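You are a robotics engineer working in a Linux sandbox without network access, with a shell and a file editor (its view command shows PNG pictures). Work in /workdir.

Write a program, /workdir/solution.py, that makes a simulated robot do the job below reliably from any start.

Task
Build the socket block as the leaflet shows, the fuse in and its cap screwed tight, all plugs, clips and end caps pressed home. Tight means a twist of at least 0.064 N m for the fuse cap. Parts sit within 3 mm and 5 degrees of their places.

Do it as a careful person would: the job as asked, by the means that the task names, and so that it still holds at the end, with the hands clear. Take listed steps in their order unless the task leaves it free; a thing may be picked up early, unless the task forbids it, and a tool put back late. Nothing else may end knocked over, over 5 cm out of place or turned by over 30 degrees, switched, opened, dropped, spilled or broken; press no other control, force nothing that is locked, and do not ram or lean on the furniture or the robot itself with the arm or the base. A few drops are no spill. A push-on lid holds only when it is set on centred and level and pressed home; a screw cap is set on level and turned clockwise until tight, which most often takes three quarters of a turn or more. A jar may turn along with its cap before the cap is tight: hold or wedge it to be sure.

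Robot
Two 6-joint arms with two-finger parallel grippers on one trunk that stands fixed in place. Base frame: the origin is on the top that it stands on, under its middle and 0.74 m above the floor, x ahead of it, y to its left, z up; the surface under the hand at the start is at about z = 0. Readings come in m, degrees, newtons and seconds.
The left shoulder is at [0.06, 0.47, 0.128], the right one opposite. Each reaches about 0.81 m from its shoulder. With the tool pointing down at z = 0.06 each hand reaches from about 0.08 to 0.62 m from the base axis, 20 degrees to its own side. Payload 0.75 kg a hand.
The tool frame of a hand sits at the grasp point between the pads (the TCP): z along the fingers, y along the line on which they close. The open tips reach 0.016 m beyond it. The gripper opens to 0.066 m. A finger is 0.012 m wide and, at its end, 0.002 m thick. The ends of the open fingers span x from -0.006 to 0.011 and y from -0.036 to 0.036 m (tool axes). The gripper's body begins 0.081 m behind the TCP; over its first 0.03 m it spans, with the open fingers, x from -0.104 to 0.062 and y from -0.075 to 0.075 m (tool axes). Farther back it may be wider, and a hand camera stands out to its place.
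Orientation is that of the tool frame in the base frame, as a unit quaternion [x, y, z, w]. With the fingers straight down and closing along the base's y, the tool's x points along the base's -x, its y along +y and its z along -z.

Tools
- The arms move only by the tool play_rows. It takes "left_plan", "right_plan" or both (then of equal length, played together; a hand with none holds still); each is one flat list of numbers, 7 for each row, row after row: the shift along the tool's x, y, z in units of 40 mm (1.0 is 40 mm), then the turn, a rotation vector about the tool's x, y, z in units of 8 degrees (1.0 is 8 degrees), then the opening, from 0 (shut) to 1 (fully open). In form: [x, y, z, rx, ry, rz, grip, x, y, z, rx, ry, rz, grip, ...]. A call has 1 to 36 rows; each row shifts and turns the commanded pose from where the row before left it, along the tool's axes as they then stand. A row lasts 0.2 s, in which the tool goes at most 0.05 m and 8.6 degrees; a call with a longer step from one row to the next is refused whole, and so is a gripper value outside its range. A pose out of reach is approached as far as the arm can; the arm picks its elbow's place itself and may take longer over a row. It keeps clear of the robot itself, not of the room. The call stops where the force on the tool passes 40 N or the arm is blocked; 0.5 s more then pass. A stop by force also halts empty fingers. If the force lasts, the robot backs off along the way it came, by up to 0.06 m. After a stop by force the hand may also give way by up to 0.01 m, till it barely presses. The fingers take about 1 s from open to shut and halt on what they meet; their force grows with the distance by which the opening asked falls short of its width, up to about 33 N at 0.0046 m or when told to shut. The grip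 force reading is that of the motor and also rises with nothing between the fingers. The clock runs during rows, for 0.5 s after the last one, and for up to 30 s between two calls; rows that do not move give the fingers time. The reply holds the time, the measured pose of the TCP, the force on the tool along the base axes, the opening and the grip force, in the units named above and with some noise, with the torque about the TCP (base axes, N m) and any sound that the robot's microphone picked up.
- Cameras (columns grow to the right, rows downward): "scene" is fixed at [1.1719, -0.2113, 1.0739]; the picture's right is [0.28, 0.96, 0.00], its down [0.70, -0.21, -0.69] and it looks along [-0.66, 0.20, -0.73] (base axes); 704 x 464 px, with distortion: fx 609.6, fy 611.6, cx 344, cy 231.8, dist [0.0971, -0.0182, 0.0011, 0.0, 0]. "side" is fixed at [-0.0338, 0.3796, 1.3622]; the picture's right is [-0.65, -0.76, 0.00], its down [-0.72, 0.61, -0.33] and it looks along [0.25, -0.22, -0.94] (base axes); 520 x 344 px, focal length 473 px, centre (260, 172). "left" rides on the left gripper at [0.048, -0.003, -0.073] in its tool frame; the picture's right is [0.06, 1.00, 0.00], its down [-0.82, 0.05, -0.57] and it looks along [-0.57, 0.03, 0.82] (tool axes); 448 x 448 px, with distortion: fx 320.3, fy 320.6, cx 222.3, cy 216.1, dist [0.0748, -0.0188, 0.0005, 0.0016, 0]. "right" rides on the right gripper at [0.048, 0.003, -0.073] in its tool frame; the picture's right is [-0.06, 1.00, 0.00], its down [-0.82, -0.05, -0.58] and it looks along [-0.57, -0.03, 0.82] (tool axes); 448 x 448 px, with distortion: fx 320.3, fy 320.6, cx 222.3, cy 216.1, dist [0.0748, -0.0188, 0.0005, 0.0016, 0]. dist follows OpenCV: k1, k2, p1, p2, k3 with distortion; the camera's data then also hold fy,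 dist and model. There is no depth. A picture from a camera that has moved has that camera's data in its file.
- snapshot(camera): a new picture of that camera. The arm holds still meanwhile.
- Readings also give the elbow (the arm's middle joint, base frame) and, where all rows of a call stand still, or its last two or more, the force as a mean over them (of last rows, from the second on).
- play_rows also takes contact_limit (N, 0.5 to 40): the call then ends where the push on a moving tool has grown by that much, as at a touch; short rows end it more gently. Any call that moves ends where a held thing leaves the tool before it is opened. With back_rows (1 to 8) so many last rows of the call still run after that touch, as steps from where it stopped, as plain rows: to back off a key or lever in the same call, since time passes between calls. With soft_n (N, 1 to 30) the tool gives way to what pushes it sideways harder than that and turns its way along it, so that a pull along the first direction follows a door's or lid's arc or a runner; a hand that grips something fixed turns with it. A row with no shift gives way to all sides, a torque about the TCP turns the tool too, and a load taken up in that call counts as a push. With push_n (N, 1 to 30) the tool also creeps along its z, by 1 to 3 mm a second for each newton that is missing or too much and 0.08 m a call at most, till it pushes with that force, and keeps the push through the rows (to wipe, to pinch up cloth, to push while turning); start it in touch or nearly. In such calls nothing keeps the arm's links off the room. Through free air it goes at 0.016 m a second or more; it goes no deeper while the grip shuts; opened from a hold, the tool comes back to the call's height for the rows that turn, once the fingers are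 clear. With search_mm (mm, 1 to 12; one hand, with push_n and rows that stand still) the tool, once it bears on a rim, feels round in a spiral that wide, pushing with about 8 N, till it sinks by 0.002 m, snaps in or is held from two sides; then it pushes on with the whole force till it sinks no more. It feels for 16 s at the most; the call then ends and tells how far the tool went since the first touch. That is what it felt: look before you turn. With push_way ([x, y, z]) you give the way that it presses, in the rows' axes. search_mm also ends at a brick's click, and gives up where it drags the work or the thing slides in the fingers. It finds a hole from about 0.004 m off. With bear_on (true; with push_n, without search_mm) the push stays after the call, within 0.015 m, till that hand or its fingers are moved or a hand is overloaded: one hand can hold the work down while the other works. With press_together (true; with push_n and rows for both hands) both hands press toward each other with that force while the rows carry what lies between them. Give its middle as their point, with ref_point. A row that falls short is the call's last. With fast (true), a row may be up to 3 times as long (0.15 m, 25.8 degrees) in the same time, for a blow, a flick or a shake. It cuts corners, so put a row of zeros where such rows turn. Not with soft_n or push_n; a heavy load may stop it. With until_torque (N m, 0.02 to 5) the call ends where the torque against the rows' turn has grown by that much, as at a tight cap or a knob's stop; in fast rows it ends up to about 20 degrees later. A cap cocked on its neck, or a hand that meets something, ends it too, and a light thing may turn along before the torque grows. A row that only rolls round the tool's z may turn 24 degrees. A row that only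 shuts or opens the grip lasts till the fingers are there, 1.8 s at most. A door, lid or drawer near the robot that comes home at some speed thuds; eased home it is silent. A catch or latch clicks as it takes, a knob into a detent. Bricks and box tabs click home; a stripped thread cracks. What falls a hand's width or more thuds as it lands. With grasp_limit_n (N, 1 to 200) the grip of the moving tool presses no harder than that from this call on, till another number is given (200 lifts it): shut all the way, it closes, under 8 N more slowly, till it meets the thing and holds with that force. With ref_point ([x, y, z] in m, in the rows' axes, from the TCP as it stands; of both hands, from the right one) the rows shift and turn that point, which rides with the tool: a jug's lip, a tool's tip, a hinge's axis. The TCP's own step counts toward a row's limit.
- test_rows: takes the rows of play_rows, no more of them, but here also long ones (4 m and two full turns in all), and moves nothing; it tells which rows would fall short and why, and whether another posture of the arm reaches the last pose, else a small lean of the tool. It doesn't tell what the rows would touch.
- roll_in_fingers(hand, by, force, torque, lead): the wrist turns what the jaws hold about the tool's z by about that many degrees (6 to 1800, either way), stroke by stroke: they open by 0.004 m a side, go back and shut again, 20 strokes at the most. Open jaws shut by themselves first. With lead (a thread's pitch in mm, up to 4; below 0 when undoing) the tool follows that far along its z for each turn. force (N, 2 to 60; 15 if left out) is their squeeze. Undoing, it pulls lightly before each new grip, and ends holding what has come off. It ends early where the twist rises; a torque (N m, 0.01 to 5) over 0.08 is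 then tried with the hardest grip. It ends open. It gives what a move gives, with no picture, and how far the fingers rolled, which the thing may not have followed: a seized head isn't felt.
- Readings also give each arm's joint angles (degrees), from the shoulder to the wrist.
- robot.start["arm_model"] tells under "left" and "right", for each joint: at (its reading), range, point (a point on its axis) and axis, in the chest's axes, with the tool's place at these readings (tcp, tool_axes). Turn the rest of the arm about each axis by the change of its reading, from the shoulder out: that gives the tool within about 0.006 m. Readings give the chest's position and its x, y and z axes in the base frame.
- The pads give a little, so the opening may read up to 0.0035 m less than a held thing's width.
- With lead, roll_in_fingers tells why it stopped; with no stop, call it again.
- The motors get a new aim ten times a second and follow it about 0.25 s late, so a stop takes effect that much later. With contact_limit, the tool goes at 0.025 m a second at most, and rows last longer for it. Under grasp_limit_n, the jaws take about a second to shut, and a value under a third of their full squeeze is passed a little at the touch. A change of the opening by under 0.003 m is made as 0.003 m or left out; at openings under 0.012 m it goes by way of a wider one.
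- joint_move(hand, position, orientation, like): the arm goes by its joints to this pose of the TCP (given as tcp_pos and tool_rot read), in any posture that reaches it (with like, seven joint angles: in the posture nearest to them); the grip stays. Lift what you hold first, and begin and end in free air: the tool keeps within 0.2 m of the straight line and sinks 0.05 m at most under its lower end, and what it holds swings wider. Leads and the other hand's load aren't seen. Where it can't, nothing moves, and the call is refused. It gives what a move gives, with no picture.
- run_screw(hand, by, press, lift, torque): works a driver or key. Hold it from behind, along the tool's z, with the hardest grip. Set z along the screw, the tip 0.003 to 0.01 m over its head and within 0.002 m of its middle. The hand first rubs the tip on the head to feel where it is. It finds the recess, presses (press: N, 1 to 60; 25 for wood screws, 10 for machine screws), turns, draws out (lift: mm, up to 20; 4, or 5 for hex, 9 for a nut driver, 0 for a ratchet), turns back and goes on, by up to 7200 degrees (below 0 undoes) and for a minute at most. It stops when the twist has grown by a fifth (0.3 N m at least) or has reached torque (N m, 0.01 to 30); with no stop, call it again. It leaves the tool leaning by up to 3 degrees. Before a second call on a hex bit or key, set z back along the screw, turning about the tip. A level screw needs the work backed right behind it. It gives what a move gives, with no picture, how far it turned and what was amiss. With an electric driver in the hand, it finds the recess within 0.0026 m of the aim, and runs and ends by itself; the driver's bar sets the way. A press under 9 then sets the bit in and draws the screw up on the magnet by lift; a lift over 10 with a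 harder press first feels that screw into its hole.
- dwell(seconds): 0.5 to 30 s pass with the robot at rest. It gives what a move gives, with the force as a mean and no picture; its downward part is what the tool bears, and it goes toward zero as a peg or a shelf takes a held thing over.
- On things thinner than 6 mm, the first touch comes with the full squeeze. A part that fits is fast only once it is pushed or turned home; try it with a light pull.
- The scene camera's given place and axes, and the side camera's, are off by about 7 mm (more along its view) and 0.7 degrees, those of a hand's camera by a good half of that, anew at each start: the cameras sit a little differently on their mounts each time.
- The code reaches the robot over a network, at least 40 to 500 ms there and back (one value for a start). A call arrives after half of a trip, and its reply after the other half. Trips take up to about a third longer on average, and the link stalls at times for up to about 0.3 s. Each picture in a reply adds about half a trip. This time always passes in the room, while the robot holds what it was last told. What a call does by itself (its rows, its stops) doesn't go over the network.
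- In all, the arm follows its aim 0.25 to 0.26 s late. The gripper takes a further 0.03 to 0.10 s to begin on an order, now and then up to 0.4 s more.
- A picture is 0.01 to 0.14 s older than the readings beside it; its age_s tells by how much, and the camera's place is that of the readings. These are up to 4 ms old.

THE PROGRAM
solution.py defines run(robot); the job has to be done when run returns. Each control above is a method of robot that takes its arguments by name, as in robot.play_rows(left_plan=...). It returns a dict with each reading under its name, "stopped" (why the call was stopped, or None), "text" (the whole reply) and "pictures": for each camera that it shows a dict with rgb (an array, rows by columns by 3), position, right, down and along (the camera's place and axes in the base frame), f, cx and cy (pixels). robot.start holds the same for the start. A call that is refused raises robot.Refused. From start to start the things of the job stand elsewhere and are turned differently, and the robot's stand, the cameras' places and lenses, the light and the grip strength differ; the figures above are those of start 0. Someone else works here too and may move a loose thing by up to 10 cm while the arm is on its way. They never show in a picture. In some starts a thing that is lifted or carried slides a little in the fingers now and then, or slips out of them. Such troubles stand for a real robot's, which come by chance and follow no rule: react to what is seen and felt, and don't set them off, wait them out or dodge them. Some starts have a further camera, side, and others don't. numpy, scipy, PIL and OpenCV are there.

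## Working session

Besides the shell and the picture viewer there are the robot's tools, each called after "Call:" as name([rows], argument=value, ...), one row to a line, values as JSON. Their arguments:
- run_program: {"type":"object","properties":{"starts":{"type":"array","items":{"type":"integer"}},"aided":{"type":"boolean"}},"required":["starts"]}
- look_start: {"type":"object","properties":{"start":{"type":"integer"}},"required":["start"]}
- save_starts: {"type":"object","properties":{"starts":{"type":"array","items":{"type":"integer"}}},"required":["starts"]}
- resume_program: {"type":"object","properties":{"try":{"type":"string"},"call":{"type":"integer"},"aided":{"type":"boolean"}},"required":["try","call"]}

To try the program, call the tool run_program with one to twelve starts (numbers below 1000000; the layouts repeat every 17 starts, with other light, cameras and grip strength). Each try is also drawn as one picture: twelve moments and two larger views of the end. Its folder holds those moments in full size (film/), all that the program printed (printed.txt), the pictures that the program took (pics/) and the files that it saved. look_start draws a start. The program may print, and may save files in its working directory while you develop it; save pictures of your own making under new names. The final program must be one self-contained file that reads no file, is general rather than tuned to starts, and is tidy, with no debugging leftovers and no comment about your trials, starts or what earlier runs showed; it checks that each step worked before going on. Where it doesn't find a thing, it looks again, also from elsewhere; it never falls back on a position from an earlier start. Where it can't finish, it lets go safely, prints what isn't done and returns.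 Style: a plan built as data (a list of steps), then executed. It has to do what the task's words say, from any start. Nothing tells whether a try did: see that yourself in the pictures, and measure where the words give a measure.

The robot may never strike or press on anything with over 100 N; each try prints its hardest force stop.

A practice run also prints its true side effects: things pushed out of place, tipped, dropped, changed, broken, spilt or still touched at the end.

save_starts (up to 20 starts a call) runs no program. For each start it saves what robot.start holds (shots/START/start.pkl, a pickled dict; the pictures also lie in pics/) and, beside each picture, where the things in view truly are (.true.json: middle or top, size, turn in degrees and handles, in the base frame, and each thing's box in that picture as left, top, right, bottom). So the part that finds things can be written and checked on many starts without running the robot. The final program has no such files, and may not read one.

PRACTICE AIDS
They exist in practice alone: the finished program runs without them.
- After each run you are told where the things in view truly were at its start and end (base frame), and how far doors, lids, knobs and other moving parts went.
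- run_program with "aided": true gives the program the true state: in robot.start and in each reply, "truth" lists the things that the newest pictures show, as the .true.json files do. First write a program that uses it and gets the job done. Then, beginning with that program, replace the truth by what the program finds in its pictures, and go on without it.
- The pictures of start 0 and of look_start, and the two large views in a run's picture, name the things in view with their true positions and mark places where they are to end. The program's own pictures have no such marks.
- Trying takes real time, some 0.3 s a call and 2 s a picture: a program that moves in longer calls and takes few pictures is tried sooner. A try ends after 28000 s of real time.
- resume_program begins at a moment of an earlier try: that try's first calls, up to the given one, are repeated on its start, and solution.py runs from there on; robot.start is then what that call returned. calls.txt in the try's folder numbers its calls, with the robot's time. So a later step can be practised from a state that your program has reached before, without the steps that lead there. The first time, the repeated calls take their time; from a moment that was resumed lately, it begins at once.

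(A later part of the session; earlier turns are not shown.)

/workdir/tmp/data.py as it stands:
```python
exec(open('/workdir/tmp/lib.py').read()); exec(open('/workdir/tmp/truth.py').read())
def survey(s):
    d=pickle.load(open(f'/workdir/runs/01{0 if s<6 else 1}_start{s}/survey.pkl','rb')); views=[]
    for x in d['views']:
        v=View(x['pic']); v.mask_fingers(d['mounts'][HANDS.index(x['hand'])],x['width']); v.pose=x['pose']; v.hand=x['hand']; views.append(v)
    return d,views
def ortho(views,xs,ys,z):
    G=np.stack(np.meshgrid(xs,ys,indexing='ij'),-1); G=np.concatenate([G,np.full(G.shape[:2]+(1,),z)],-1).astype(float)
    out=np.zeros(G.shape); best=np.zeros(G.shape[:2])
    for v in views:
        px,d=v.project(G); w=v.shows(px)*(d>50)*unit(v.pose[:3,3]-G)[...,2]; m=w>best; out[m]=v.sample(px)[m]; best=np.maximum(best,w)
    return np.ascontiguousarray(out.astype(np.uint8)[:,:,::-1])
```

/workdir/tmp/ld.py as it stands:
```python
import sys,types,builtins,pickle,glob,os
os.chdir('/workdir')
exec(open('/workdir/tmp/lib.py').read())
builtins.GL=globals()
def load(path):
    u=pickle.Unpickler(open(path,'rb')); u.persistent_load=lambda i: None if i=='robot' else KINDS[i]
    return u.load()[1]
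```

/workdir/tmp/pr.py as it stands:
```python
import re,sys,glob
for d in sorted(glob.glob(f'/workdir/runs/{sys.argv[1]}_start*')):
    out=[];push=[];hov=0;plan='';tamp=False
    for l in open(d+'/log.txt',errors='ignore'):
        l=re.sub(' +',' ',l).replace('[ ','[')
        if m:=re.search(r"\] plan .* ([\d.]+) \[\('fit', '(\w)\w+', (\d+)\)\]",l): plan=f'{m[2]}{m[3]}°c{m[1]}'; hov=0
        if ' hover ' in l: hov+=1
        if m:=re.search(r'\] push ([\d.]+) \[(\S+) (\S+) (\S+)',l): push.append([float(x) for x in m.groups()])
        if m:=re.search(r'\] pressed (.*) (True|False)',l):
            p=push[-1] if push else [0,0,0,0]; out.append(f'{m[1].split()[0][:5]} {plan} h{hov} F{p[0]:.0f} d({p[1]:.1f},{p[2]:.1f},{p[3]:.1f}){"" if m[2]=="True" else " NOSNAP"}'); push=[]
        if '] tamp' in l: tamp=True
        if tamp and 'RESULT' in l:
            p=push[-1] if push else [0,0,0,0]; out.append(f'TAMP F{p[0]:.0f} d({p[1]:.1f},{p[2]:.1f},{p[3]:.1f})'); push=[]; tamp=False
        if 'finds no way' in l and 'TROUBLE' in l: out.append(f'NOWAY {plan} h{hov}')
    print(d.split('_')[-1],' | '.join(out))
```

```bash
cd /workdir; cat src/c_models.py; cat tmp/p1.py; cat tmp/sag6.py
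```

```text
# ---------------------------------------------------------------- the kit

FLOOR = 18.0
BOARD_TOP = 10.0
FUSE_HOLDER = (60, -375)


def make_board():
    board = Shape(2.5).box((-109.7, -419.5, 0), (209.4, 419.5, BOARD_TOP), weight=0.6, foot=0)
    board.box((-31.9, -234.9, BOARD_TOP), (31.9, -170.2, FLOOR), foot=0)
    board.box((-31.9, 170, BOARD_TOP), (31.9, 181.9, 16.1), foot=0)
    for x, y in itertools.product((-40.1, 60.9), (-142.9, 107.1)):
        board.box((x, y, BOARD_TOP), (x + 10, y + 35.8, 16.1), foot=0)
    holders = (((-65, -5), -375, 13.9, 13.9, 20.2, 4.3, 4.3), (FUSE_HOLDER[:1], FUSE_HOLDER[1], 11.9, 11.9, 26.2, 3.9, 3.9),
               ((-75, -20, 35, 90), -300, 16.9, 12.9, 26.2, 6.9, 4.6), ((-55, 40), 265, 25.9, 14, 20.2, 15.8, 4.8),
               ((-60, 25, 110), 355, 23, 23, 33.2, 9.5, 9.5))
    for xs, y, half_x, half_y, top, hole_x, hole_y in holders:
        for x in xs:
            board.box((x - half_x, y - half_y, BOARD_TOP), (x + half_x, y + half_y, top), foot=0)
            board.rect(x - hole_x, x + hole_x, y - hole_y, y + hole_y, top)
    return board.done()


def make_rail():
    rail = Shape(2.5).box((-28.8, -168.9, BOARD_TOP), (28.8, 168.9, FLOOR), foot=0)
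    rail.box((28.8, -150.4, BOARD_TOP), (60.1, 150.4, FLOOR + 0.2), foot=0)
    for side in (-1, 1):
        lip, wall = sorted((21.4 * side, 28.8 * side)), sorted((25.8 * side, 28.8 * side))
        rail.rect(*lip, -150.4, 150.4, 31.5).block((lip[0], -150.4, 28.5), (lip[1], 150.4, 31.5))
        rail.block((wall[0], -150.4, BOARD_TOP), (wall[1], 150.4, 31.5))
        rail.rect(-15.5, 15.5, 160 * side - 4.4, 160 * side + 4.4, FLOOR)
        rail.circle(47, 75 * side, FLOOR + 0.2, 3.9)
    return rail.done()


BOARD, RAIL = make_board(), make_rail()
TABLE = Solid(corners((-368, -658, -1), (420, 566, 0)))


@functools.lru_cache(maxsize=None)
def make_gripper(width, sweep=0.0):
    """The fingers, the body, the camera and the wrist in the tool's frame; the fingers may open by sweep a side."""
    solids = []
    for side in (-1, 1):
        for z0, z1 in ((16, -14), (-14, -81)):
            solids.append(Solid([(x0 + (x1 - x0) * f, side * (width / 2 + (y0 + (y1 - y0) * f)), z)
                                 for x0, x1 in ((-2.5, -38), (8.3, 27.5)) for y0, y1 in ((0, 0), (2.2 + sweep, 42 + sweep))
                                 for z in (z0, z1) for f in [(16 - z) / 97]]))
    return solids + [Solid(corners(*box)) for box in (((-104, -75, -135), (62, 75, -81)), ((34, -22, -90), (66, 22, -64)),
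                                                      ((-50, -50, -235), (50, 50, -135)))]


class Hand:
    """A gripper as a body that hides what lies behind it."""
    reach = 260.0

    def __init__(self, width):
        self.solids = make_gripper(round(width))

    def entry(self, points, eye):
        best = np.full(len(points), np.inf)
        for solid in self.solids:
            slope = (points - eye) @ solid.planes[:, :3].T
            t = -(solid.planes @ np.r_[eye, 1]) / np.where(np.abs(slope) < 1e-9, 1e-9, slope)
            near, far = np.where(slope < 0, t, 0).max(1), np.where(slope < 0, np.inf, t).min(1)
            best = np.where(near < far, np.minimum(best, near), best)
        return best


def make_surroundings():
    """The leaflet on its stand and the basket, in the board's frame."""
    leaflet = [(x, y, z) for xs in ((220, 366), (420, 420)) for y in (-212, 212) for x, z in zip(xs, (0, 280))]
    basket = [(x, y, z) for x in (8, 400) for ys in ((-760, -760), (-473, -468)) for y, z in zip(ys, (0, 102))]
    return [Solid(leaflet), Solid(basket)]


def make_robot_feet():
    """The arms' plates and columns and the camera pole, in the base frame."""
    solids = [Solid(corners((-45, -55, 0), (80, 55, 45))), Solid(corners((-35, -40, 0), (65, 40, 700)))]
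    for y in (-470, 470):
        for radius, top in ((121, 22), (70, 175)):
            rim = [(60 + radius * np.cos(a), y + radius * np.sin(a)) for a in np.radians(np.arange(30, 360, 60))]
            solids.append(Solid([(*p, z) for p in rim for z in (0, top)]))
    return solids


CUBE_TURNS = [R for R in (np.eye(3)[list(order)] * signs for order in itertools.permutations(range(3))
                          for signs in itertools.product((1, -1), repeat=3)) if np.linalg.det(R) > 0]
HALF_TURN = rot(EZ, 180)


class Kind:
    """A sort of part. Its frame lies in the middle of its body, with z up as it stands in the finished block.

    half: half sizes of the body. same: turns that change nothing. tip: the length of what goes into its seat.
    mark: bright and dark points on its top or bottom. jaws: the axes along which it can be pinched.
    """

    def __init__(self, colour, half, shape, same=(), tip=0.0, is_round=False, stands=False, mark=None, jaws=(0, 1)):
        self.colour, self.half, self.shape, self.tip, self.is_round = colour, np.array(half, float), shape.done(), tip, is_round
        self.same, self.stands, self.mark, self.jaws = [np.eye(3), *same], stands, mark, (0,) if is_round else jaws
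        self.skin = np.concatenate([solid.skin(5) for solid in self.shape.solids])
        self.hull = (Shape().rod(0, 0, -half[2], half[2], half[0]) if is_round else Shape().box(-self.half, self.half, 1.5)).done()
        self.lookalikes = []
        for R in CUBE_TURNS:
            if np.abs(np.abs(R) @ self.half - self.half).max() < 5 and not any(self.agree(R, S) for S in self.lookalikes):
                self.lookalikes.append(R)

    def span(self, axis):
        """The middle and the width of what the fingers hold when they close along an axis."""
        tip = self.tip * (axis == 2)
        return -EZ * tip / 2, 2 * self.half[axis] + tip

    def agree(self, A, B, tolerance=40):
        """Whether two orientations are the same to this part."""
        if self.is_round:
            return any(angle_between(A[:3, :3] @ S[:, 2], B[:3, 2]) < tolerance for S in self.same)
        return any(norm(logv(A[:3, :3] @ S @ B[:3, :3].T)) < tolerance for S in self.same)


def lopsided(points):
    """The mark of a part that is brighter at these points than opposite them."""
    return np.array([points, points @ HALF_TURN])


def module(colour, dress):
    shape = Shape().box((-24.7, -20.8, -10), (24.7, 20.8, 20), foot=0).box((-24.5, -24.8, -20), (24.5, 24.8, -10), foot=0.5)
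    label = np.array([(x, y, 20) for x in range(-14, 15, 2) for y in (-17.5, -16)], float)
    return Kind(colour, (24.7, 20.8, 20), dress(shape), stands=True, mark=lopsided(label * (1, -1, 1) if colour == "white" else label))


def outlet_top(shape):
    return shape.rect(-7.9, -0.4, -7.6, -5, 20).rect(-7.9, -0.4, 5, 7.6, 20).circle(7.85, 0, 20, 2.9)


def switch_top(shape):
    return shape.box((-20.8, -10.9, 20), (-8.1, 10.9, 23.6)).rod(10.2, 0, 20, 25.2, 6.6).circle(10.2, 0, 25.2, 3.35)


def charger_top(shape):
    return shape.rect(-14.8, -9.2, -6.8, 6.8, 20).rect(9.2, 14.8, -6.8, 6.8, 20)


def data_top(shape):
    return shape.rect(-16.3, -7.7, -6.5, 6.5, 20).rect(9.6, 14.2, -8, 8, 20)


def body(half, radius, spacing=2.0):
    return Shape(spacing).box(np.negative(half), half, radius)


def plug(colour, half, radius, dial=0.0, mark=None):
    shape, foot = body(half, radius), -half[2]
    for x in (-6.35, 6.35):
        shape.box((x - 0.75, 0.8, foot - 15.8), (x + 0.75, 6.9, foot), weight=0.5)
    shape.rod(0, -7.6, foot - 19.5, foot, 2.2, 0.7, (1, 0))
    if dial:
        shape.rod(0, 0, half[2], half[2] + 3.7, dial)
    return Kind(colour, half, shape, tip=19.5, mark=mark)


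def tongued(colour, half, radius, tongue):
    """A body with a box under it that goes into a slot."""
    x, y, length = tongue
    shape = body(half, radius).box((-x, -y, -half[2] - length), (x, y, -half[2]))
    return Kind(colour, half, shape, [HALF_TURN], length, jaws=(0, 1, 2))


def clip():
    shape = body((9, 11, 9.7), 0, 1.5).rod(0, 0, -17.2, -9.7, 2.9, 1, (1, 0))
    for x in (-9, 9):
        hole = [(x, -7.4, -6.1), (x, 7.4, -6.1), (x, 7.4, 6.1), (x, -7.4, 6.1)]
        for a, b in zip(hole, hole[1:] + hole[:1]):
            shape.edge(a, b, np.sign(x) * EX)
    return Kind("orange", (9, 11, 9.7), shape, [HALF_TURN], 7.5, jaws=(0, 1, 2))


def fuse_cap():
    shape = Shape(1.5).rod(0, 0, -9.2, 9.2, 10.45).circle(0, 0, -9.2, 7.4, -EZ)
    mouth = np.array([[rot(EZ, a) @ (radius, 0, -9.2) for a in range(0, 360, 45)] for radius in (9, 3)])
    return Kind("black", (10.45, 10.45, 9.2), shape, tip=10.0, is_round=True, mark=mouth)


KINDS = {
    "switch module": module("black", switch_top),
    "white outlet": module("white", outlet_top),
    "grey outlet": module("grey", outlet_top),
    "red outlet": module("red", outlet_top),
    "charger module": module("blue", charger_top),
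    "data module": module("green", data_top),
    "end cap": tongued("black", (9, 28.8, 15.9), 2.6, (3.5, 14.9, 6.9)),
    "outlet tester": plug("yellow", (17.9, 16.1, 21), 3.4, mark=lopsided(np.array([(10, -1.5, 21), (10, 1.5, 21)]))),
    "plug timer": plug("cream", (21.1, 19.8, 17.1), 4.7, 13.7),
    "phone charger": plug("black", (15.9, 14.8, 18.8), 2.9),
    "white stick": tongued("white", (12.7, 5.2, 22.7), 1, (7, 1.8, 9)),
    "purple stick": tongued("purple", (8.8, 4.4, 20), 2, (6, 2.2, 9)),
    "pink stick": tongued("pink", (11.6, 4.6, 16.8), 1, (6, 2.2, 9)),
    "teal stick": tongued("teal", (10.5, 7.5, 18.6), 1, (5.9, 3.9, 11.3)),
    "clip": clip(),
    "fuse cap": fuse_cap(),
    "fuse": Kind("metal", (3, 3, 16), Shape(1.5).rod(0, 0, -16, 16, 3), [rot(EX, 180)], 21.2, is_round=True),
}
exec(open("/workdir/tmp/data.py").read())
log=shots=note=lambda *a,**k:None
res={**pickle.load(open('tmp/seedA.pkl','rb')),**pickle.load(open('tmp/seedB.pkl','rb'))}
def offline(s):
    d=pickle.load(open(f'/workdir/runs/01{0 if s<6 else 1}_start{s}/survey.pkl','rb'))
    class R: start=d['start']
    global find_base,find_mount
    find_base=lambda v:d['base']; find_mount=lambda v,g,w:Node(g)
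    cell=Job(R); cell.calibration.state=d['state']
    for a,m in zip(cell.arms,d['mounts']): a.mount=m
    for n,T,_,_ in res[s]: next(p for p in cell.parts if p.name==n and p.T is None).T=T
    return cell
if __name__=='__main__':
  for s in map(int,sys.argv[1:]):
    cell=offline(s); line=[]; t=time.time()
    for st in PLAN:
        p=cell.choose(st); n=p.name; home=cell.home(st)
        goals,later=([shift(y=MOUTH-9)@TRACK],home) if st.action=='slide' else (alike(p.kind,home),None)
        c,moves=Planner(cell,p,goals,NEEDS[st.action],later).plan(); p.T=home; p.placed=True
        line.append(n.split()[0][:3]+(n.split()[-1][:1])+f'={c:.0f}:'+''.join({'pick':a.hand[0].upper(),'put':'_','pass':'>','fit':'!'}[w]+(f'{angle_between((T@G)[:3,2],-EZ):.0f}' if w=='fit' and angle_between((T@G)[:3,2],-EZ)>5 else '')+(f'b{a.solve(T@G)[2]:.0f}' if w=='fit' and a.solve(T@G)[2]<50 else '') for w,a,G,T in moves))
    print(s,f'{time.time()-t:.0f}s',' '.join(line),flush=True)
exec(open('/workdir/tmp/ld.py').read())
job=load('runs/024_start1/s0.pkl')
R=[]
for d in sorted(glob.glob('runs/02[0-4]_start*')):
    try: T=pickle.load(open(d+'/trace.pkl','rb')); C=open(d+'/calls.txt').read()
    except Exception: continue
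    for arm in job.arms:
        last=None; since=1e9; prev=None
        for r in T:
            if r['stopped'] or ('cmd' in r and np.abs(r['cmd']-r['q']).max()<1e-6): since=1e9; stop=True
            if r['hand']!=arm.hand: continue
            if 'cmd' not in r and not r['stopped'] and prev is not None and np.abs(r['q']-prev['q']).max()<3: since=0
            since+=1
            if since<1500 and last is not None and 'goal' in r and r['force'] is None and not r['stopped'] and 'cmd' in r and not np.isnan(r['cmd']).any():
                R.append((r['q'],r['cmd']-r['q'],r['way'],r['q']-last,arm.chain.loads(r['q']),since))
            last=r['q']; prev=r
q,off,way,dq,L,run=(np.array(c) for c in zip(*R)); print(len(q),len(set(run)))

mod=L*(0,-0.19,-0.1,-0.6,-0.5,0)+way*(np.array((0.14,0.52,0.44,0.13,0.21,0.19))+abs(L)*(0,0.08,0,0,0,0))
for lo,hi in ((0,8),(8,20),(20,50),(50,120),(120,300),(300,700),(700,1500)):
    m=(abs(way)>0.99)&(dq*way>0.15)&((run>=lo)&(run<hi))[:,None]
    print(lo,hi,m.sum(0),np.sqrt((((off-mod)*m)**2).sum(0)/m.sum(0)),((off-mod)*m).sum(0)/m.sum(0))
```

```bash
cd /workdir; export OMP_NUM_THREADS=1; cp -r src old/src3; python3 tmp/sag6.py; cat > tmp/rg.py <<'E'
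exec(open('/workdir/tmp/ld.py').read())
for d in sorted(glob.glob('runs/024_start*')):
    T=pickle.load(open(d+'/trace.pkl','rb'))
    prev={}; t=0
    for r in T:
        if 'cmd' not in r and r['hand'] in prev:
            print(d[5:],r['call'],r['hand'],r['q']-prev[r['hand']]['q'],round(r['t']-t,1),r['stopped'])
        prev[r['hand']]=r; t=r['t']
E
python3 tmp/rg.py | head -50; cat tmp/ld.py
```

```text
4948 728
0 8 [220 249 254 181 257 244] [0.16 0.27 0.46 0.15 0.34 0.21] [-0.   -0.02  0.02  0.01  0.   -0.  ]
8 20 [232 323 340 239 339 279] [0.17 0.28 0.47 0.21 0.34 0.3 ] [ 0.01 -0.05  0.04 -0.01 -0.02 -0.01]
20 50 [363 447 514 345 517 436] [0.19 0.31 0.55 0.22 0.44 0.3 ] [ 0.02  0.02 -0.01 -0.01 -0.02 -0.03]
50 120 [604 790 899 601 881 706] [0.19 0.33 0.64 0.24 0.51 0.35] [ 0.   -0.03  0.04  0.02  0.01 -0.02]
120 300 [ 687  914 1100  706 1082  881] [0.21 0.51 0.85 0.3  0.62 0.46] [-0.02 -0.02  0.06 -0.04  0.06 -0.06]
300 700 [370 509 594 357 596 491] [0.34 0.7  1.12 0.38 0.99 0.76] [ 0.03  0.07 -0.43 -0.06  0.6  -0.07]
700 1500 [ 8 26 44 17 35 21] [0.09 0.36 0.38 0.15 0.3  0.21] [ 0.05  0.22  0.24 -0.12 -0.22 -0.08]
024_start1 226 left [  25.91   12.4   -17.82   -0.83    5.07 -255.77] 8.1 None
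024_start1 397 left [  18.21   15.47  -24.81  -13.93    2.67 -252.41] 8.1 None
024_start1 400 left [-10.26  -6.75  12.49  24.77  -8.74 248.86] 8.0 None
024_start1 415 left [   3.36   15.24  -23.28   -9.12   17.25 -264.59] 8.1 None
024_start1 905 left [   0.58    0.73   -0.91    0.03    0.66 -246.15] 7.8 None
024_start1 918 left [   0.58    0.29   -0.48   -0.33    0.54 -248.09] 7.8 None
024_start1 933 left [   0.59   -0.01   -0.02   -0.04    0.05 -249.4 ] 7.8 None
024_start1 947 left [   0.48   -0.52    0.59    0.06   -0.38 -250.51] 7.8 None
024_start1 1042 right [  9.13   0.21   0.04   0.19   0.04 269.51] 8.0 None
024_start1 1053 right [ 0.02  0.37 -0.12 -0.18  0.13  0.07] 0.9 None
024_start1 1056 right [  9.57   0.37  -0.11  -0.31  -0.93 269.72] 8.0 None
024_start1 1070 right [-0.31  0.72 -0.05  0.09 -0.01 -0.48] 0.9 None
024_start1 1073 right [  9.    -0.08  -0.32  -0.32  -0.1  269.21] 8.0 None
024_start1 1087 right [-0.04 -0.   -0.08 -0.    0.08 -0.15] 0.8 None
024_start1 1090 right [  9.09  -0.78   0.02  -0.37   0.14 268.43] 8.0 None
024_start1 1101 right [ 0.02  0.63 -0.12 -0.01  0.09  0.39] 0.8 None
024_start1 1104 right [  9.34  -0.34  -0.19  -0.22   0.08 269.19] 8.0 None
024_start1 1115 right [-0.14 -0.02 -0.04  0.01  0.17 -0.15] 0.8 None
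024_start1 1118 right [  8.37  -0.18   0.09   0.35   0.01 268.09] 8.0 None
024_start1 1131 right [ 0.25  0.77 -0.08 -0.21  0.17  0.48] 0.8 None
024_start1 1134 right [  8.53  -1.19   0.87   0.23   0.19 268.15] 8.0 None
024_start1 1159 left [ 0.36 -1.26  0.73 -0.28  0.12 -0.15] 0.8 None
024_start1 1208 left [  19.37  -31.45   41.8    -0.46   -9.87 -254.61] 8.1 None
024_start1 1284 left [  32.15  -23.17   35.76   -0.12  -12.27 -252.08] 8.2 None
024_start1 1363 left [  46.19  -19.83   34.91   -0.33  -14.61 -233.14] 8.1 None
024_start1 1731 right [  -1.07    4.35  -18.26   -0.56   14.   -280.76] 7.9 None
024_start1 1919 left [  -1.6     3.     -4.96   -0.26    2.51 -285.34] 8.1 None
024_start1 2057 left [ 0.02 -0.09  0.02  0.    0.07  0.03] 0.9 None
024_start1 2075 right [-0.32 -1.01  0.58  0.28  0.02  0.3 ] 0.8 None
024_start1 2085 left [  -2.81    3.28   -5.83   -0.19    2.67 -287.38] 8.4 None
024_start1 2117 left [  35.29   -6.72  -29.5   -14.15   64.21 -199.46] 7.9 None
024_start1 2189 left [  5.36  -1.66   1.27  -0.31   0.27 267.46] 8.2 None
024_start1 2192 left [  19.08    5.34  -18.76   -0.57   12.85 -248.05] 8.5 None
024_start1 2199 left [  3.44  -0.89   1.74  -0.09  -0.83 273.18] 8.2 None
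024_start1 2202 left [  -1.74   -5.13    6.84   -0.15   -1.3  -132.2 ] 9.4 None
024_start1 2334 left [-0.01 -0.14  0.02 -0.09  0.06 -0.  ] 0.8 None
024_start1 2357 right [-0.26  0.48 -0.44 -0.17  0.34  0.3 ] 1.0 None
024_start1 2371 left [ 26.61  -8.74  25.98 -30.72  -5.01 -52.17] 8.1 None
024_start1 2427 right [ 0.03 -0.15  0.07 -0.05 -0.02  0.03] 0.8 None
024_start12 253 left [  25.53   -3.13    6.09   -1.3    -2.68 -255.98] 8.3 None
024_start12 360 right [ 0.02 -2.07 -5.48  0.08  7.46  0.29] 2.2 stopped in row 6 (right hand): the held thing left the tool; the commanded pose is now the measured one
024_start12 362 right [ 0.03  0.01  0.4  -0.2  -0.13  0.14] 0.9 None
024_start12 427 left [-0.21 -0.57  0.27  0.29 -0.01 -0.62] 0.8 None
024_start12 446 left [  18.31   10.22  -14.69  -12.49   -4.47 -260.27] 8.3 None
024_start12 658 left [  2.38  -0.16  -6.71   0.71   7.45 242.09] 8.2 None
024_start12 912 left [   0.47    1.06   -1.13   -0.55    0.2  -246.4 ] 7.9 None
024_start12 926 left [   0.7     0.71   -0.76   -0.94    0.76 -244.86] 7.8 None
024_start12 939 left [   0.9     0.73   -0.85   -1.1     0.29 -246.37] 7.9 None
024_start12 954 left [   0.78    0.51   -0.42   -0.57    0.19 -250.54] 7.9 None
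024_start12 966 left [ 1.   -0.79  0.72  0.96 -1.11 40.05] 2.6 stopped in row 8 (left hand): the held thing left the tool; the commanded pose is now the measured one
import sys,types,builtins,pickle,glob,os
os.chdir('/workdir')
exec(open('/workdir/tmp/lib.py').read())
builtins.GL=globals()
def load(path):
    u=pickle.Unpickler(open(path,'rb')); u.persistent_load=lambda i: None if i=='robot' else KINDS[i]
    return u.load()[1]
```

```bash
cd /workdir; grep -n "TROUBLE\|=== step\|FAILED" runs/024_start6/log.txt | cut -c1-150 | sed -n 1,80p
```

```text
22:[47] === step 0 end cap t 87.8 20:28:09
31:[58] TROUBLE Trouble('the left hand did not get the end cap') 
40:[71] TROUBLE Trouble('the left hand did not get the end cap') 
52:[87] TROUBLE Trouble('the left hand did not get the end cap') 
61:[100] TROUBLE Trouble('the left hand did not get the end cap') 
94:[175] === step 1 switch module t 355.5 20:30:01
103:[193] TROUBLE Slip('the switch module slipped out of the left hand') 
154:[308] === step 2 white outlet t 599.9 20:31:40
161:[321] TROUBLE Slip('the white outlet slipped out of the left hand') 
226:[457] === step 3 grey outlet t 856.3 20:33:47
266:[538] === step 4 red outlet t 987.9 20:35:04
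273:[551] TROUBLE Slip('the red outlet slipped out of the left hand') 
326:[671] === step 5 charger module t 1219.5 20:37:02
353:[728] === step 6 data module t 1310.8 20:37:52
381:[796] === step 7 end cap t 1424.1 20:38:47
405:[843] === step 8 fuse t 1515.8 20:39:33
430:[894] === step 9 fuse cap t 1636.8 20:40:26
462:[1038] === step 10 clip t 1936.6 20:43:30
486:[1091] === step 11 clip t 2041.5 20:44:25
517:[1142] TROUBLE Trouble('the clip does not go in') 
532:[1165] === step 12 outlet tester t 2180.0 20:46:01
539:[1182] TROUBLE Trouble('the left hand did not get the outlet tester') 
546:[1199] TROUBLE Trouble('the left hand did not get the outlet tester') 
567:[1261] TROUBLE Trouble('the left hand did not get the outlet tester') 
584:[1312] TROUBLE Trouble('the left hand did not get the outlet tester') 
590:[1325] TROUBLE Trouble('the left hand did not get the outlet tester') 
607:[1372] TROUBLE Trouble('the left hand did not get the outlet tester') 
613:[1382] TROUBLE Trouble('the left hand did not get the outlet tester') 
615:[1382] FAILED outlet tester the left hand did not get the outlet tester
618:[1391] === step 13 plug timer t 2655.6 20:49:43
624:[1412] TROUBLE Trouble('the left hand did not get the plug timer') 
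647:[1464] TROUBLE Trouble('the left hand did not get the plug timer') 
653:[1474] TROUBLE Trouble('the left hand did not get the plug timer') 
677:[1540] TROUBLE Trouble('the plug timer finds no way into its place') 
696:[1570] === step 14 phone charger t 3028.6 20:53:23
726:[1645] TROUBLE Trouble('the phone charger finds no way into its place') 
741:[1672] === step 15 purple stick t 3220.8 20:55:33
766:[1714] TROUBLE Trouble('the purple stick does not go in') 
771:[1725] TROUBLE Trouble('the purple stick finds no way into its place') 
806:[1802] TROUBLE Trouble('the purple stick finds no way into its place') 
824:[1861] TROUBLE Trouble('the purple stick finds no way into its place') 
829:[1873] TROUBLE Trouble('the purple stick finds no way into its place') 
894:[2038] TROUBLE Trouble('the purple stick does not go home') 
943:[2140] TROUBLE Trouble('the purple stick does not go home') 
945:[2140] FAILED purple stick the purple stick does not go home
946:[2140] === step 16 pink stick t 4070.1 21:03:49
969:[2180] === step 17 teal stick t 4165.4 21:04:43
1007:[2250] === step 18 white stick t 4311.5 21:06:06
1040:[2308] TROUBLE Trouble('the fuse cap is not down on its neck') 
```

```bash
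cd /workdir; python3 tmp/pr.py 024 2>&1 | tail -75 | cut -c1-190
```

```text
start1 end l0°c0.0 h1 F16 d(0.5,-0.1,0.6) | end r0°c0.0 h1 F13 d(0.2,-0.5,0.7) | clip l0°c0.3 h1 F16 d(0.3,0.6,0.5) | clip r4°c1.1 h1 F16 d(1.9,0.4,-2.2) | outle l0°c0.1 h1 F26 d(-0.1,0.9,0.
start12 end l0°c0.0 h1 F16 d(-0.2,0.3,0.5) | end r0°c0.8 h1 F13 d(-0.4,-0.7,0.2) | clip l0°c0.0 h1 F16 d(0.5,0.1,-0.8) | clip r3°c0.9 h3 F16 d(0.1,-0.2,-1.2) | outle l0°c0.1 h1 F33 d(-1.1,1.
start14 end l0°c0.1 h2 F13 d(-0.7,0.0,0.2) | end r0°c0.4 h1 F0 d(0.0,0.0,0.0) | clip l0°c0.2 h1 F36 d(0.1,0.3,2.2) NOSNAP | clip l5°c0.9 h1 F26 d(0.2,-0.0,0.8) | clip r3°c1.0 h1 F20 d(0.7,-0
start15 end l0°c0.2 h1 F23 d(-0.5,0.4,0.6) | end r0°c0.2 h1 F20 d(0.2,0.1,1.3) | clip l2°c0.6 h1 F26 d(0.9,-0.0,-2.8) | clip r0°c0.8 h1 F26 d(0.3,-0.2,0.6) | outle l5°c0.7 h1 F26 d(-0.4,0.6,
start2 end l1°c0.2 h1 F13 d(-0.8,0.4,0.5) | end r0°c0.6 h1 F20 d(-0.0,-0.1,1.2) | clip l0°c0.2 h1 F23 d(-0.0,0.0,-1.2) | clip r0°c0.3 h1 F23 d(0.1,-0.1,0.2) | outle l0°c0.0 h1 F30 d(-0.8,0.8
start4 end l1°c0.2 h1 F23 d(-0.3,0.3,1.1) | end r0°c0.8 h1 F23 d(0.2,-0.3,0.4) | clip l6°c2.3 h2 F23 d(0.0,0.5,-0.1) | clip r0°c0.2 h1 F16 d(0.3,0.4,-1.1) | outle l0°c0.0 h1 F26 d(-0.2,2.1,0
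start6 end l0°c0.5 h1 F13 d(-0.4,0.1,0.8) | end r0°c0.4 h1 F13 d(-0.3,-0.5,0.3) | clip l0°c0.3 h1 F13 d(0.3,0.5,-1.1) | clip l0°c5.9 h1 F33 d(-6.6,0.5,-0.0) NOSNAP | clip l10°c5.4 h1 F20 d(0
start9 end l0°c0.1 h6 F36 d(-2.9,0.6,1.6) NOSNAP | end l10°c4.6 h1 F26 d(-0.5,-0.2,-0.1) | end r7°c2.6 h2 F13 d(-0.6,0.2,0.8) | clip l0°c0.1 h1 F26 d(-0.3,0.5,0.0) | clip r0°c0.5 h4 F16 d(0.
```

```bash
cd /workdir; sed -n 486,532p runs/024_start6/log.txt | cut -c1-190; python3 tmp/pr.py 024 2>&1 | tr '|' '\n' | awk '{printf "%s |", $0} NR%4==0{print ""}' | cut -c1-220
```

```text
[1091] === step 11 clip t 2041.5 20:44:25
[1096] confirm clip [ 0.   -0.71  0.    0.   -0.   -1.89] <fill 0.53 edges 0.67/124 q 1.88 lead 9>
[1098] confirm clip [ 0.03 -0.66 -0.01  0.   -0.01 -0.72] <fill 0.64 edges 0.73/172 q 2.10 lead 17>
[1098] plan clip 16.7 [('pick', 'right', 30), ('pass', 'right', 84), ('fit', 'left', 0)]
[1100] before grasp clip [ 0.32  0.06 -0.2  -0.01 -0.34  0.05] <fill 0.83 edges 0.87/66 q 2.57 lead 0> <cam 0.97/97 ok 0.8>
[1104] at grasp clip [-0.01  1.13  0.44  0.08  0.26  0.5 ] sweep 7.0 width 31.9
[1105] closed 17.1 of 18.0 [ 1.31  1.68  1.03  0.39 -0.12 -0.25]
[1107] inspect 1 clip [-0.51  0.07  0.95  0.01  1.75 -0.05] share 0.83 of 61 lead 17 width 17.1 <cam 0.96/121 ok 1.3>
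[1107] plan clip 13.5 [('pass', 'right', 84), ('fit', 'left', 0)]
[1109] inspect 1 clip [-0.45 -0.03  1.21  0.01 -0.64 -0.  ] share 0.84 of 61 lead 17 width 17.1 <cam 0.94/218 ok 0.4>
[1111] hand over clip [-0.22  0.14  0.84 -0.8   1.12  0.48] share 0.87 of 45 <cam 0.00/0 UNTRUSTED 0.0> [0.87, 0.72, 0.78, 0.87, 0.51]
[1115] at grasp clip [ 0.14 -0.49 -0.79  0.47  0.22  0.15] sweep 4.5 width 27.0
[1116] closed 17.1 of 18.0 [ 0.14 -0.59 -0.99  0.47  0.22  0.15]
[1120] inspect 1 clip [-2.69  0.21  4.87 -0.02  0.28 -0.01] share 0.94 of 38 lead 17 width 17.1 <cam 0.00/0 UNTRUSTED 0.0>
[1120] plan clip 5.9 [('fit', 'left', 0)]
[1124] inspect 2 clip [ 0.52 -0.18 -0.51  0.01 -0.53  0.03] share 0.69 of 81 lead 17 width 17.1 <cam 0.91/57 ok 1.4> <cam 0.87/331 ok 0.9>
[1128]   hover [0. 0.] [ 0.11  0.33  1.16  0.08 -0.05  0.09]
[1129]   feel 0 [-0.81  0.74 -2.79 -0.03  0.19  0.05] [1.8, -4.7, 6.1]
[1130]   feel 2 [-0.43 -0.07 -2.79 -0.27  0.08  0.16] [-4.8, 5.7, 6.2]
[1131]   feel 4 [-0.51 -0.2  -2.74 -0.16 -0.16 -0.07] [-8.9, 11.1, 5.5]
[1132]   feel 7 [-0.51 -0.2  -2.84 -0.04 -0.16 -0.29] [-7.1, 10.3, 9.5]
[1133]   push 13.0 [ 0.1   0.    4.66 -0.04 -0.16 -0.18] [ 1.41 -4.2  12.1 ] [0. 0.] bend 45
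[1134]   push 16.3 [-0.08  0.07  4.63  0.05 -0.51 -0.19] [ 2.11 -6.3  14.9 ] [0. 0.] bend 45
[1135]   push 19.6 [-0.18  0.17  4.62 -0.06 -0.5  -0.31] [  6.52 -13.09  20.7 ] [0. 0.] bend 45
[1136]   push 22.900000000000002 [-0.18  0.17  4.62 -0.06 -0.5  -0.31] [-1.3 -2.8 19.6] [0. 0.] bend 45
[1137]   push 26.200000000000003 [-1.23  1.25  4.01  0.49 -0.76  0.03] [ 1.11 -7.2  24.2 ] [0. 0.] bend 45
[1138]   push 29.500000000000004 [-2.21  1.63  3.63  0.6  -0.87 -0.21] [ 1.21 -9.7  29.2 ] [0. 0.] bend 45
[1139]   push 32.800000000000004 [-6.56  0.49 -0.    0.51 -0.06 -0.57] [-0.5 -1.5 31.7] [ 0.28 -2.25] bend 45
[1140] pressed clip False [-6.63 -0.18  0.21  0.28 -0.17 -0.8 ]
[1142] inspect 2 clip [-0.6   0.41 -4.03  0.05 -9.54 -0.18] share 0.70 of 56 lead 17 width 17.1 <cam 1.00/16 UNTRUSTED 0.2> <cam 0.85/312 ok 1.0>
[1142] seen [-6.16 -0.04  4.15  0.04 -9.81 -0.57]
[1142] TROUBLE Trouble('the clip does not go in') 
[1144] plan clip 5.4 [('fit', 'left', 10)]
[1149] inspect 2 clip [ 0.94  0.18 -3.04  0.04 -8.52 -0.05] share 0.81 of 70 lead 17 width 17.1 <cam 0.96/172 ok 1.3> <cam 0.81/172 ok 0.4>
[1151]   hover [0. 0.] [ 0.   -0.15  1.41 -0.22 -0.02  0.12]
[1152]   feel 0 [-0.18  0.35 -1.29  0.12  0.08  0.17] [-1.8, 2.9, 4.9]
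[1153]   feel 2 [-0.48  0.63 -1.76  0.27 -0.03 -0.04] [4.4, -9.4, 9.7]
[1154]   feel 4 [-1.5   1.16 -6.27 -0.02  0.55  0.35] [3.4, -5.3, 10.2]
[1155]   push 13.0 [ 0.18  0.47  1.   -0.69  1.16  1.04] [ 11.32 -12.09  12.9 ] [0. 0.] bend 60
[1156]   push 16.3 [ 0.16  0.79  1.05 -1.07  1.4   1.32] [ 14.22 -14.08  15.7 ] [0. 0.] bend 60
[1157] HEARD snap
[1157]   push 19.6 [ 0.83  0.51  0.28 -1.41  1.64  1.37] [ 12.11 -10.78  13.2 ] [0. 0.] bend 60
[1158] pressed clip True [-1.05  1.12  0.39 -1.51  1.65  1.24]
[1165] measure clip [ 0.92 -1.1   0.74  0.89 -1.41  0.55] edges 0.78/106 at [ 47.03 -75.17  29.03] -88.2 rail [-0.95  0.44  0.07]
[1165] RESULT clip True [ 0.03 -0.17  1.13 -0.64  0.22  1.76]
[1165] saved s11
[1165] === step 12 outlet tester t 2180.0 20:46:01
start1 end l0°c0.0 h1 F16 d(0.5,-0.1,0.6)  | end r0°c0.0 h1 F13 d(0.2,-0.5,0.7)  | clip l0°c0.3 h1 F16 d(0.3,0.6,0.5)  | clip r4°c1.1 h1 F16 d(1.9,0.4,-2.2)  |
 outle l0°c0.1 h1 F26 d(-0.1,0.9,0.7)  | plug l0°c2.0 h1 F26 d(-0.9,0.6,-0.2)  | phone l0°c2.8 h1 F26 d(-0.4,0.7,0.5)  | NOWAY r0°c1.1 h10  |
 NOWAY r0°c1.4 h8  | purpl r0°c1.4 h4 F26 d(-0.5,-1.7,0.5)  | pink r0°c0.4 h1 F23 d(0.1,-0.2,0.3)  | teal r1°c1.0 h1 F16 d(-0.8,-0.6,1.4)  |
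 white r0°c0.3 h1 F26 d(-0.4,-1.0,1.2)  | NOWAY l0°c0.2 h0  | NOWAY l0°c0.3 h0  | plug l0°c0.6 h2 F26 d(-0.1,0.6,4.5)  |
 TAMP F36 d(0.1,-1.8,4.6)  | TAMP F36 d(0.6,-0.7,4.6)  | NOWAY l0°c0.0 h0  | TAMP F30 d(-1.2,0.5,4.5)  |
 TAMP F30 d(-1.7,-0.7,3.1) |start12 end l0°c0.0 h1 F16 d(-0.2,0.3,0.5)  | end r0°c0.8 h1 F13 d(-0.4,-0.7,0.2)  | clip l0°c0.0 h1 F16 d(0.5,0.1,-0.8)  |
 clip r3°c0.9 h3 F16 d(0.1,-0.2,-1.2)  | outle l0°c0.1 h1 F33 d(-1.1,1.4,-0.2)  | plug l0°c0.5 h1 F26 d(-0.1,1.7,-0.3)  | phone l0°c1.7 h1 F26 d(-0.3,1.6,0.6)  |
 purpl r0°c0.2 h1 F23 d(-0.8,-1.2,1.2)  | pink r2°c0.7 h1 F16 d(-0.0,-0.6,2.2)  | teal r0°c0.2 h1 F26 d(-0.3,-1.1,1.4)  | white r0°c0.1 h1 F23 d(-0.4,-0.6,1.2) |
start14 end l0°c0.1 h2 F13 d(-0.7,0.0,0.2)  | end r0°c0.4 h1 F0 d(0.0,0.0,0.0)  | clip l0°c0.2 h1 F36 d(0.1,0.3,2.2) NOSNAP  | clip l5°c0.9 h1 F26 d(0.2,-0.0,0.8)  |
 clip r3°c1.0 h1 F20 d(0.7,-0.4,-3.4)  | outle l0°c0.1 h1 F33 d(-2.1,2.0,-0.3)  | plug l0°c2.1 h1 F30 d(-2.3,1.4,-0.2)  | phone l0°c0.6 h1 F30 d(-1.2,1.5,0.6)  |
 purpl r0°c0.3 h2 F20 d(-0.2,-1.0,0.5)  | pink r0°c0.1 h7 F23 d(0.0,-1.0,0.9)  | teal r1°c0.1 h1 F26 d(-0.3,-1.4,0.5)  | white r0°c0.1 h1 F26 d(-0.1,-2.7,-0.0) |
start15 end l0°c0.2 h1 F23 d(-0.5,0.4,0.6)  | end r0°c0.2 h1 F20 d(0.2,0.1,1.3)  | clip l2°c0.6 h1 F26 d(0.9,-0.0,-2.8)  | clip r0°c0.8 h1 F26 d(0.3,-0.2,0.6)  |
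 outle l5°c0.7 h1 F26 d(-0.4,0.6,0.5)  | plug l0°c0.4 h1 F26 d(-0.7,1.0,0.1)  | phone l0°c1.3 h1 F26 d(-0.3,0.6,1.4)  | purpl r0°c0.4 h2 F23 d(-0.1,-2.2,0.6)  |
 NOWAY r0°c0.3 h10  | pink r1°c0.8 h2 F26 d(-0.2,-1.7,0.9)  | teal r0°c0.2 h1 F23 d(0.2,-1.0,3.3)  | white r0°c0.2 h3 F26 d(-0.3,-1.5,1.0) |
start2 end l1°c0.2 h1 F13 d(-0.8,0.4,0.5)  | end r0°c0.6 h1 F20 d(-0.0,-0.1,1.2)  | clip l0°c0.2 h1 F23 d(-0.0,0.0,-1.2)  | clip r0°c0.3 h1 F23 d(0.1,-0.1,0.2)  |
 outle l0°c0.0 h1 F30 d(-0.8,0.8,0.5)  | plug l0°c2.2 h1 F26 d(-0.6,0.8,0.3)  | phone l0°c1.4 h1 F26 d(-0.5,1.3,0.6)  | purpl r0°c0.3 h3 F20 d(-0.9,-1.2,0.6)  |
 pink r0°c0.8 h1 F13 d(-0.2,0.1,1.7)  | teal r0°c0.3 h1 F23 d(-0.0,-1.1,1.7)  | white r0°c0.0 h2 F26 d(-0.1,-3.4,0.5) |start4 end l1°c0.2 h1 F23 d(-0.3,0.3,1.1)  |
 end r0°c0.8 h1 F23 d(0.2,-0.3,0.4)  | clip l6°c2.3 h2 F23 d(0.0,0.5,-0.1)  | clip r0°c0.2 h1 F16 d(0.3,0.4,-1.1)  | outle l0°c0.0 h1 F26 d(-0.2,2.1,0.4)  |
 plug r0°c3.5 h1 F16 d(-0.1,-0.4,11.4)  | TAMP F30 d(1.2,2.0,0.5)  | phone r0°c0.2 h1 F33 d(-1.0,-1.2,0.6)  | purpl r0°c0.0 h1 F30 d(-0.4,-3.4,-1.2)  |
 pink r0°c0.2 h2 F26 d(-0.2,-2.5,-0.5)  | teal r0°c0.0 h1 F36 d(-0.6,-1.2,-1.3)  | white r0°c0.2 h1 F26 d(-0.4,-4.0,0.1) |start6 end l0°c0.5 h1 F13 d(-0.4,0.1,0.8)  |
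 end r0°c0.4 h1 F13 d(-0.3,-0.5,0.3)  | clip l0°c0.3 h1 F13 d(0.3,0.5,-1.1)  | clip l0°c5.9 h1 F33 d(-6.6,0.5,-0.0) NOSNAP  | clip l10°c5.4 h1 F20 d(0.8,0.5,0.3)  |
 NOWAY l0°c0.0 h0  | plug l0°c0.0 h1 F26 d(-0.8,1.1,0.4)  | NOWAY l0°c0.2 h0  | phone l0°c0.1 h1 F16 d(-0.4,0.2,0.8)  |
 purpl r15°c7.3 h1 F26 d(-0.1,-5.0,1.3) NOSNAP  | NOWAY r7°c5.6 h0  | NOWAY r13°c6.5 h6  | NOWAY l0°c1.1 h0  |
 NOWAY l0°c1.6 h0  | purpl l0°c0.4 h1 F0 d(0.0,0.0,0.0)  | TAMP F26 d(-0.8,-1.6,6.5)  | TAMP F30 d(-0.4,-3.1,6.3)  |
 purpl l0°c1.1 h6 F33 d(-0.0,1.3,6.3)  | TAMP F0 d(0.0,0.0,0.0)  | pink r0°c2.1 h1 F20 d(-0.9,-0.9,1.5)  | teal r0°c0.5 h1 F23 d(-0.3,-0.5,1.2)  |
 white r0°c0.2 h1 F20 d(0.0,-0.8,0.8) |start9 end l0°c0.1 h6 F36 d(-2.9,0.6,1.6) NOSNAP  | end l10°c4.6 h1 F26 d(-0.5,-0.2,-0.1)  | end r7°c2.6 h2 F13 d(-0.6,0.2,0.8)  |
 clip l0°c0.1 h1 F26 d(-0.3,0.5,0.0)  | clip r0°c0.5 h4 F16 d(0.3,0.5,-0.1)  | outle l0°c0.2 h1 F30 d(-0.6,1.6,-0.2)  | plug l0°c2.0 h1 F26 d(-1.8,0.9,1.1)  |
 NOWAY l0°c1.5 h0  | NOWAY l0°c2.3 h0  | phone l0°c1.6 h1 F33 d(0.7,-0.6,-1.4)  | purpl r0°c0.5 h1 F20 d(0.3,-0.3,0.4)  |
 pink r0°c0.3 h2 F20 d(-1.1,-1.3,0.2)  | teal r0°c0.5 h2 F20 d(-0.3,-0.3,0.8)  | white r0°c0.2 h1 F23 d(-1.0,-1.7,1.3)  | TAMP F33 d(-0.7,0.7,1.8)  |
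 TAMP F33 d(-1.3,0.9,1.8) |
```

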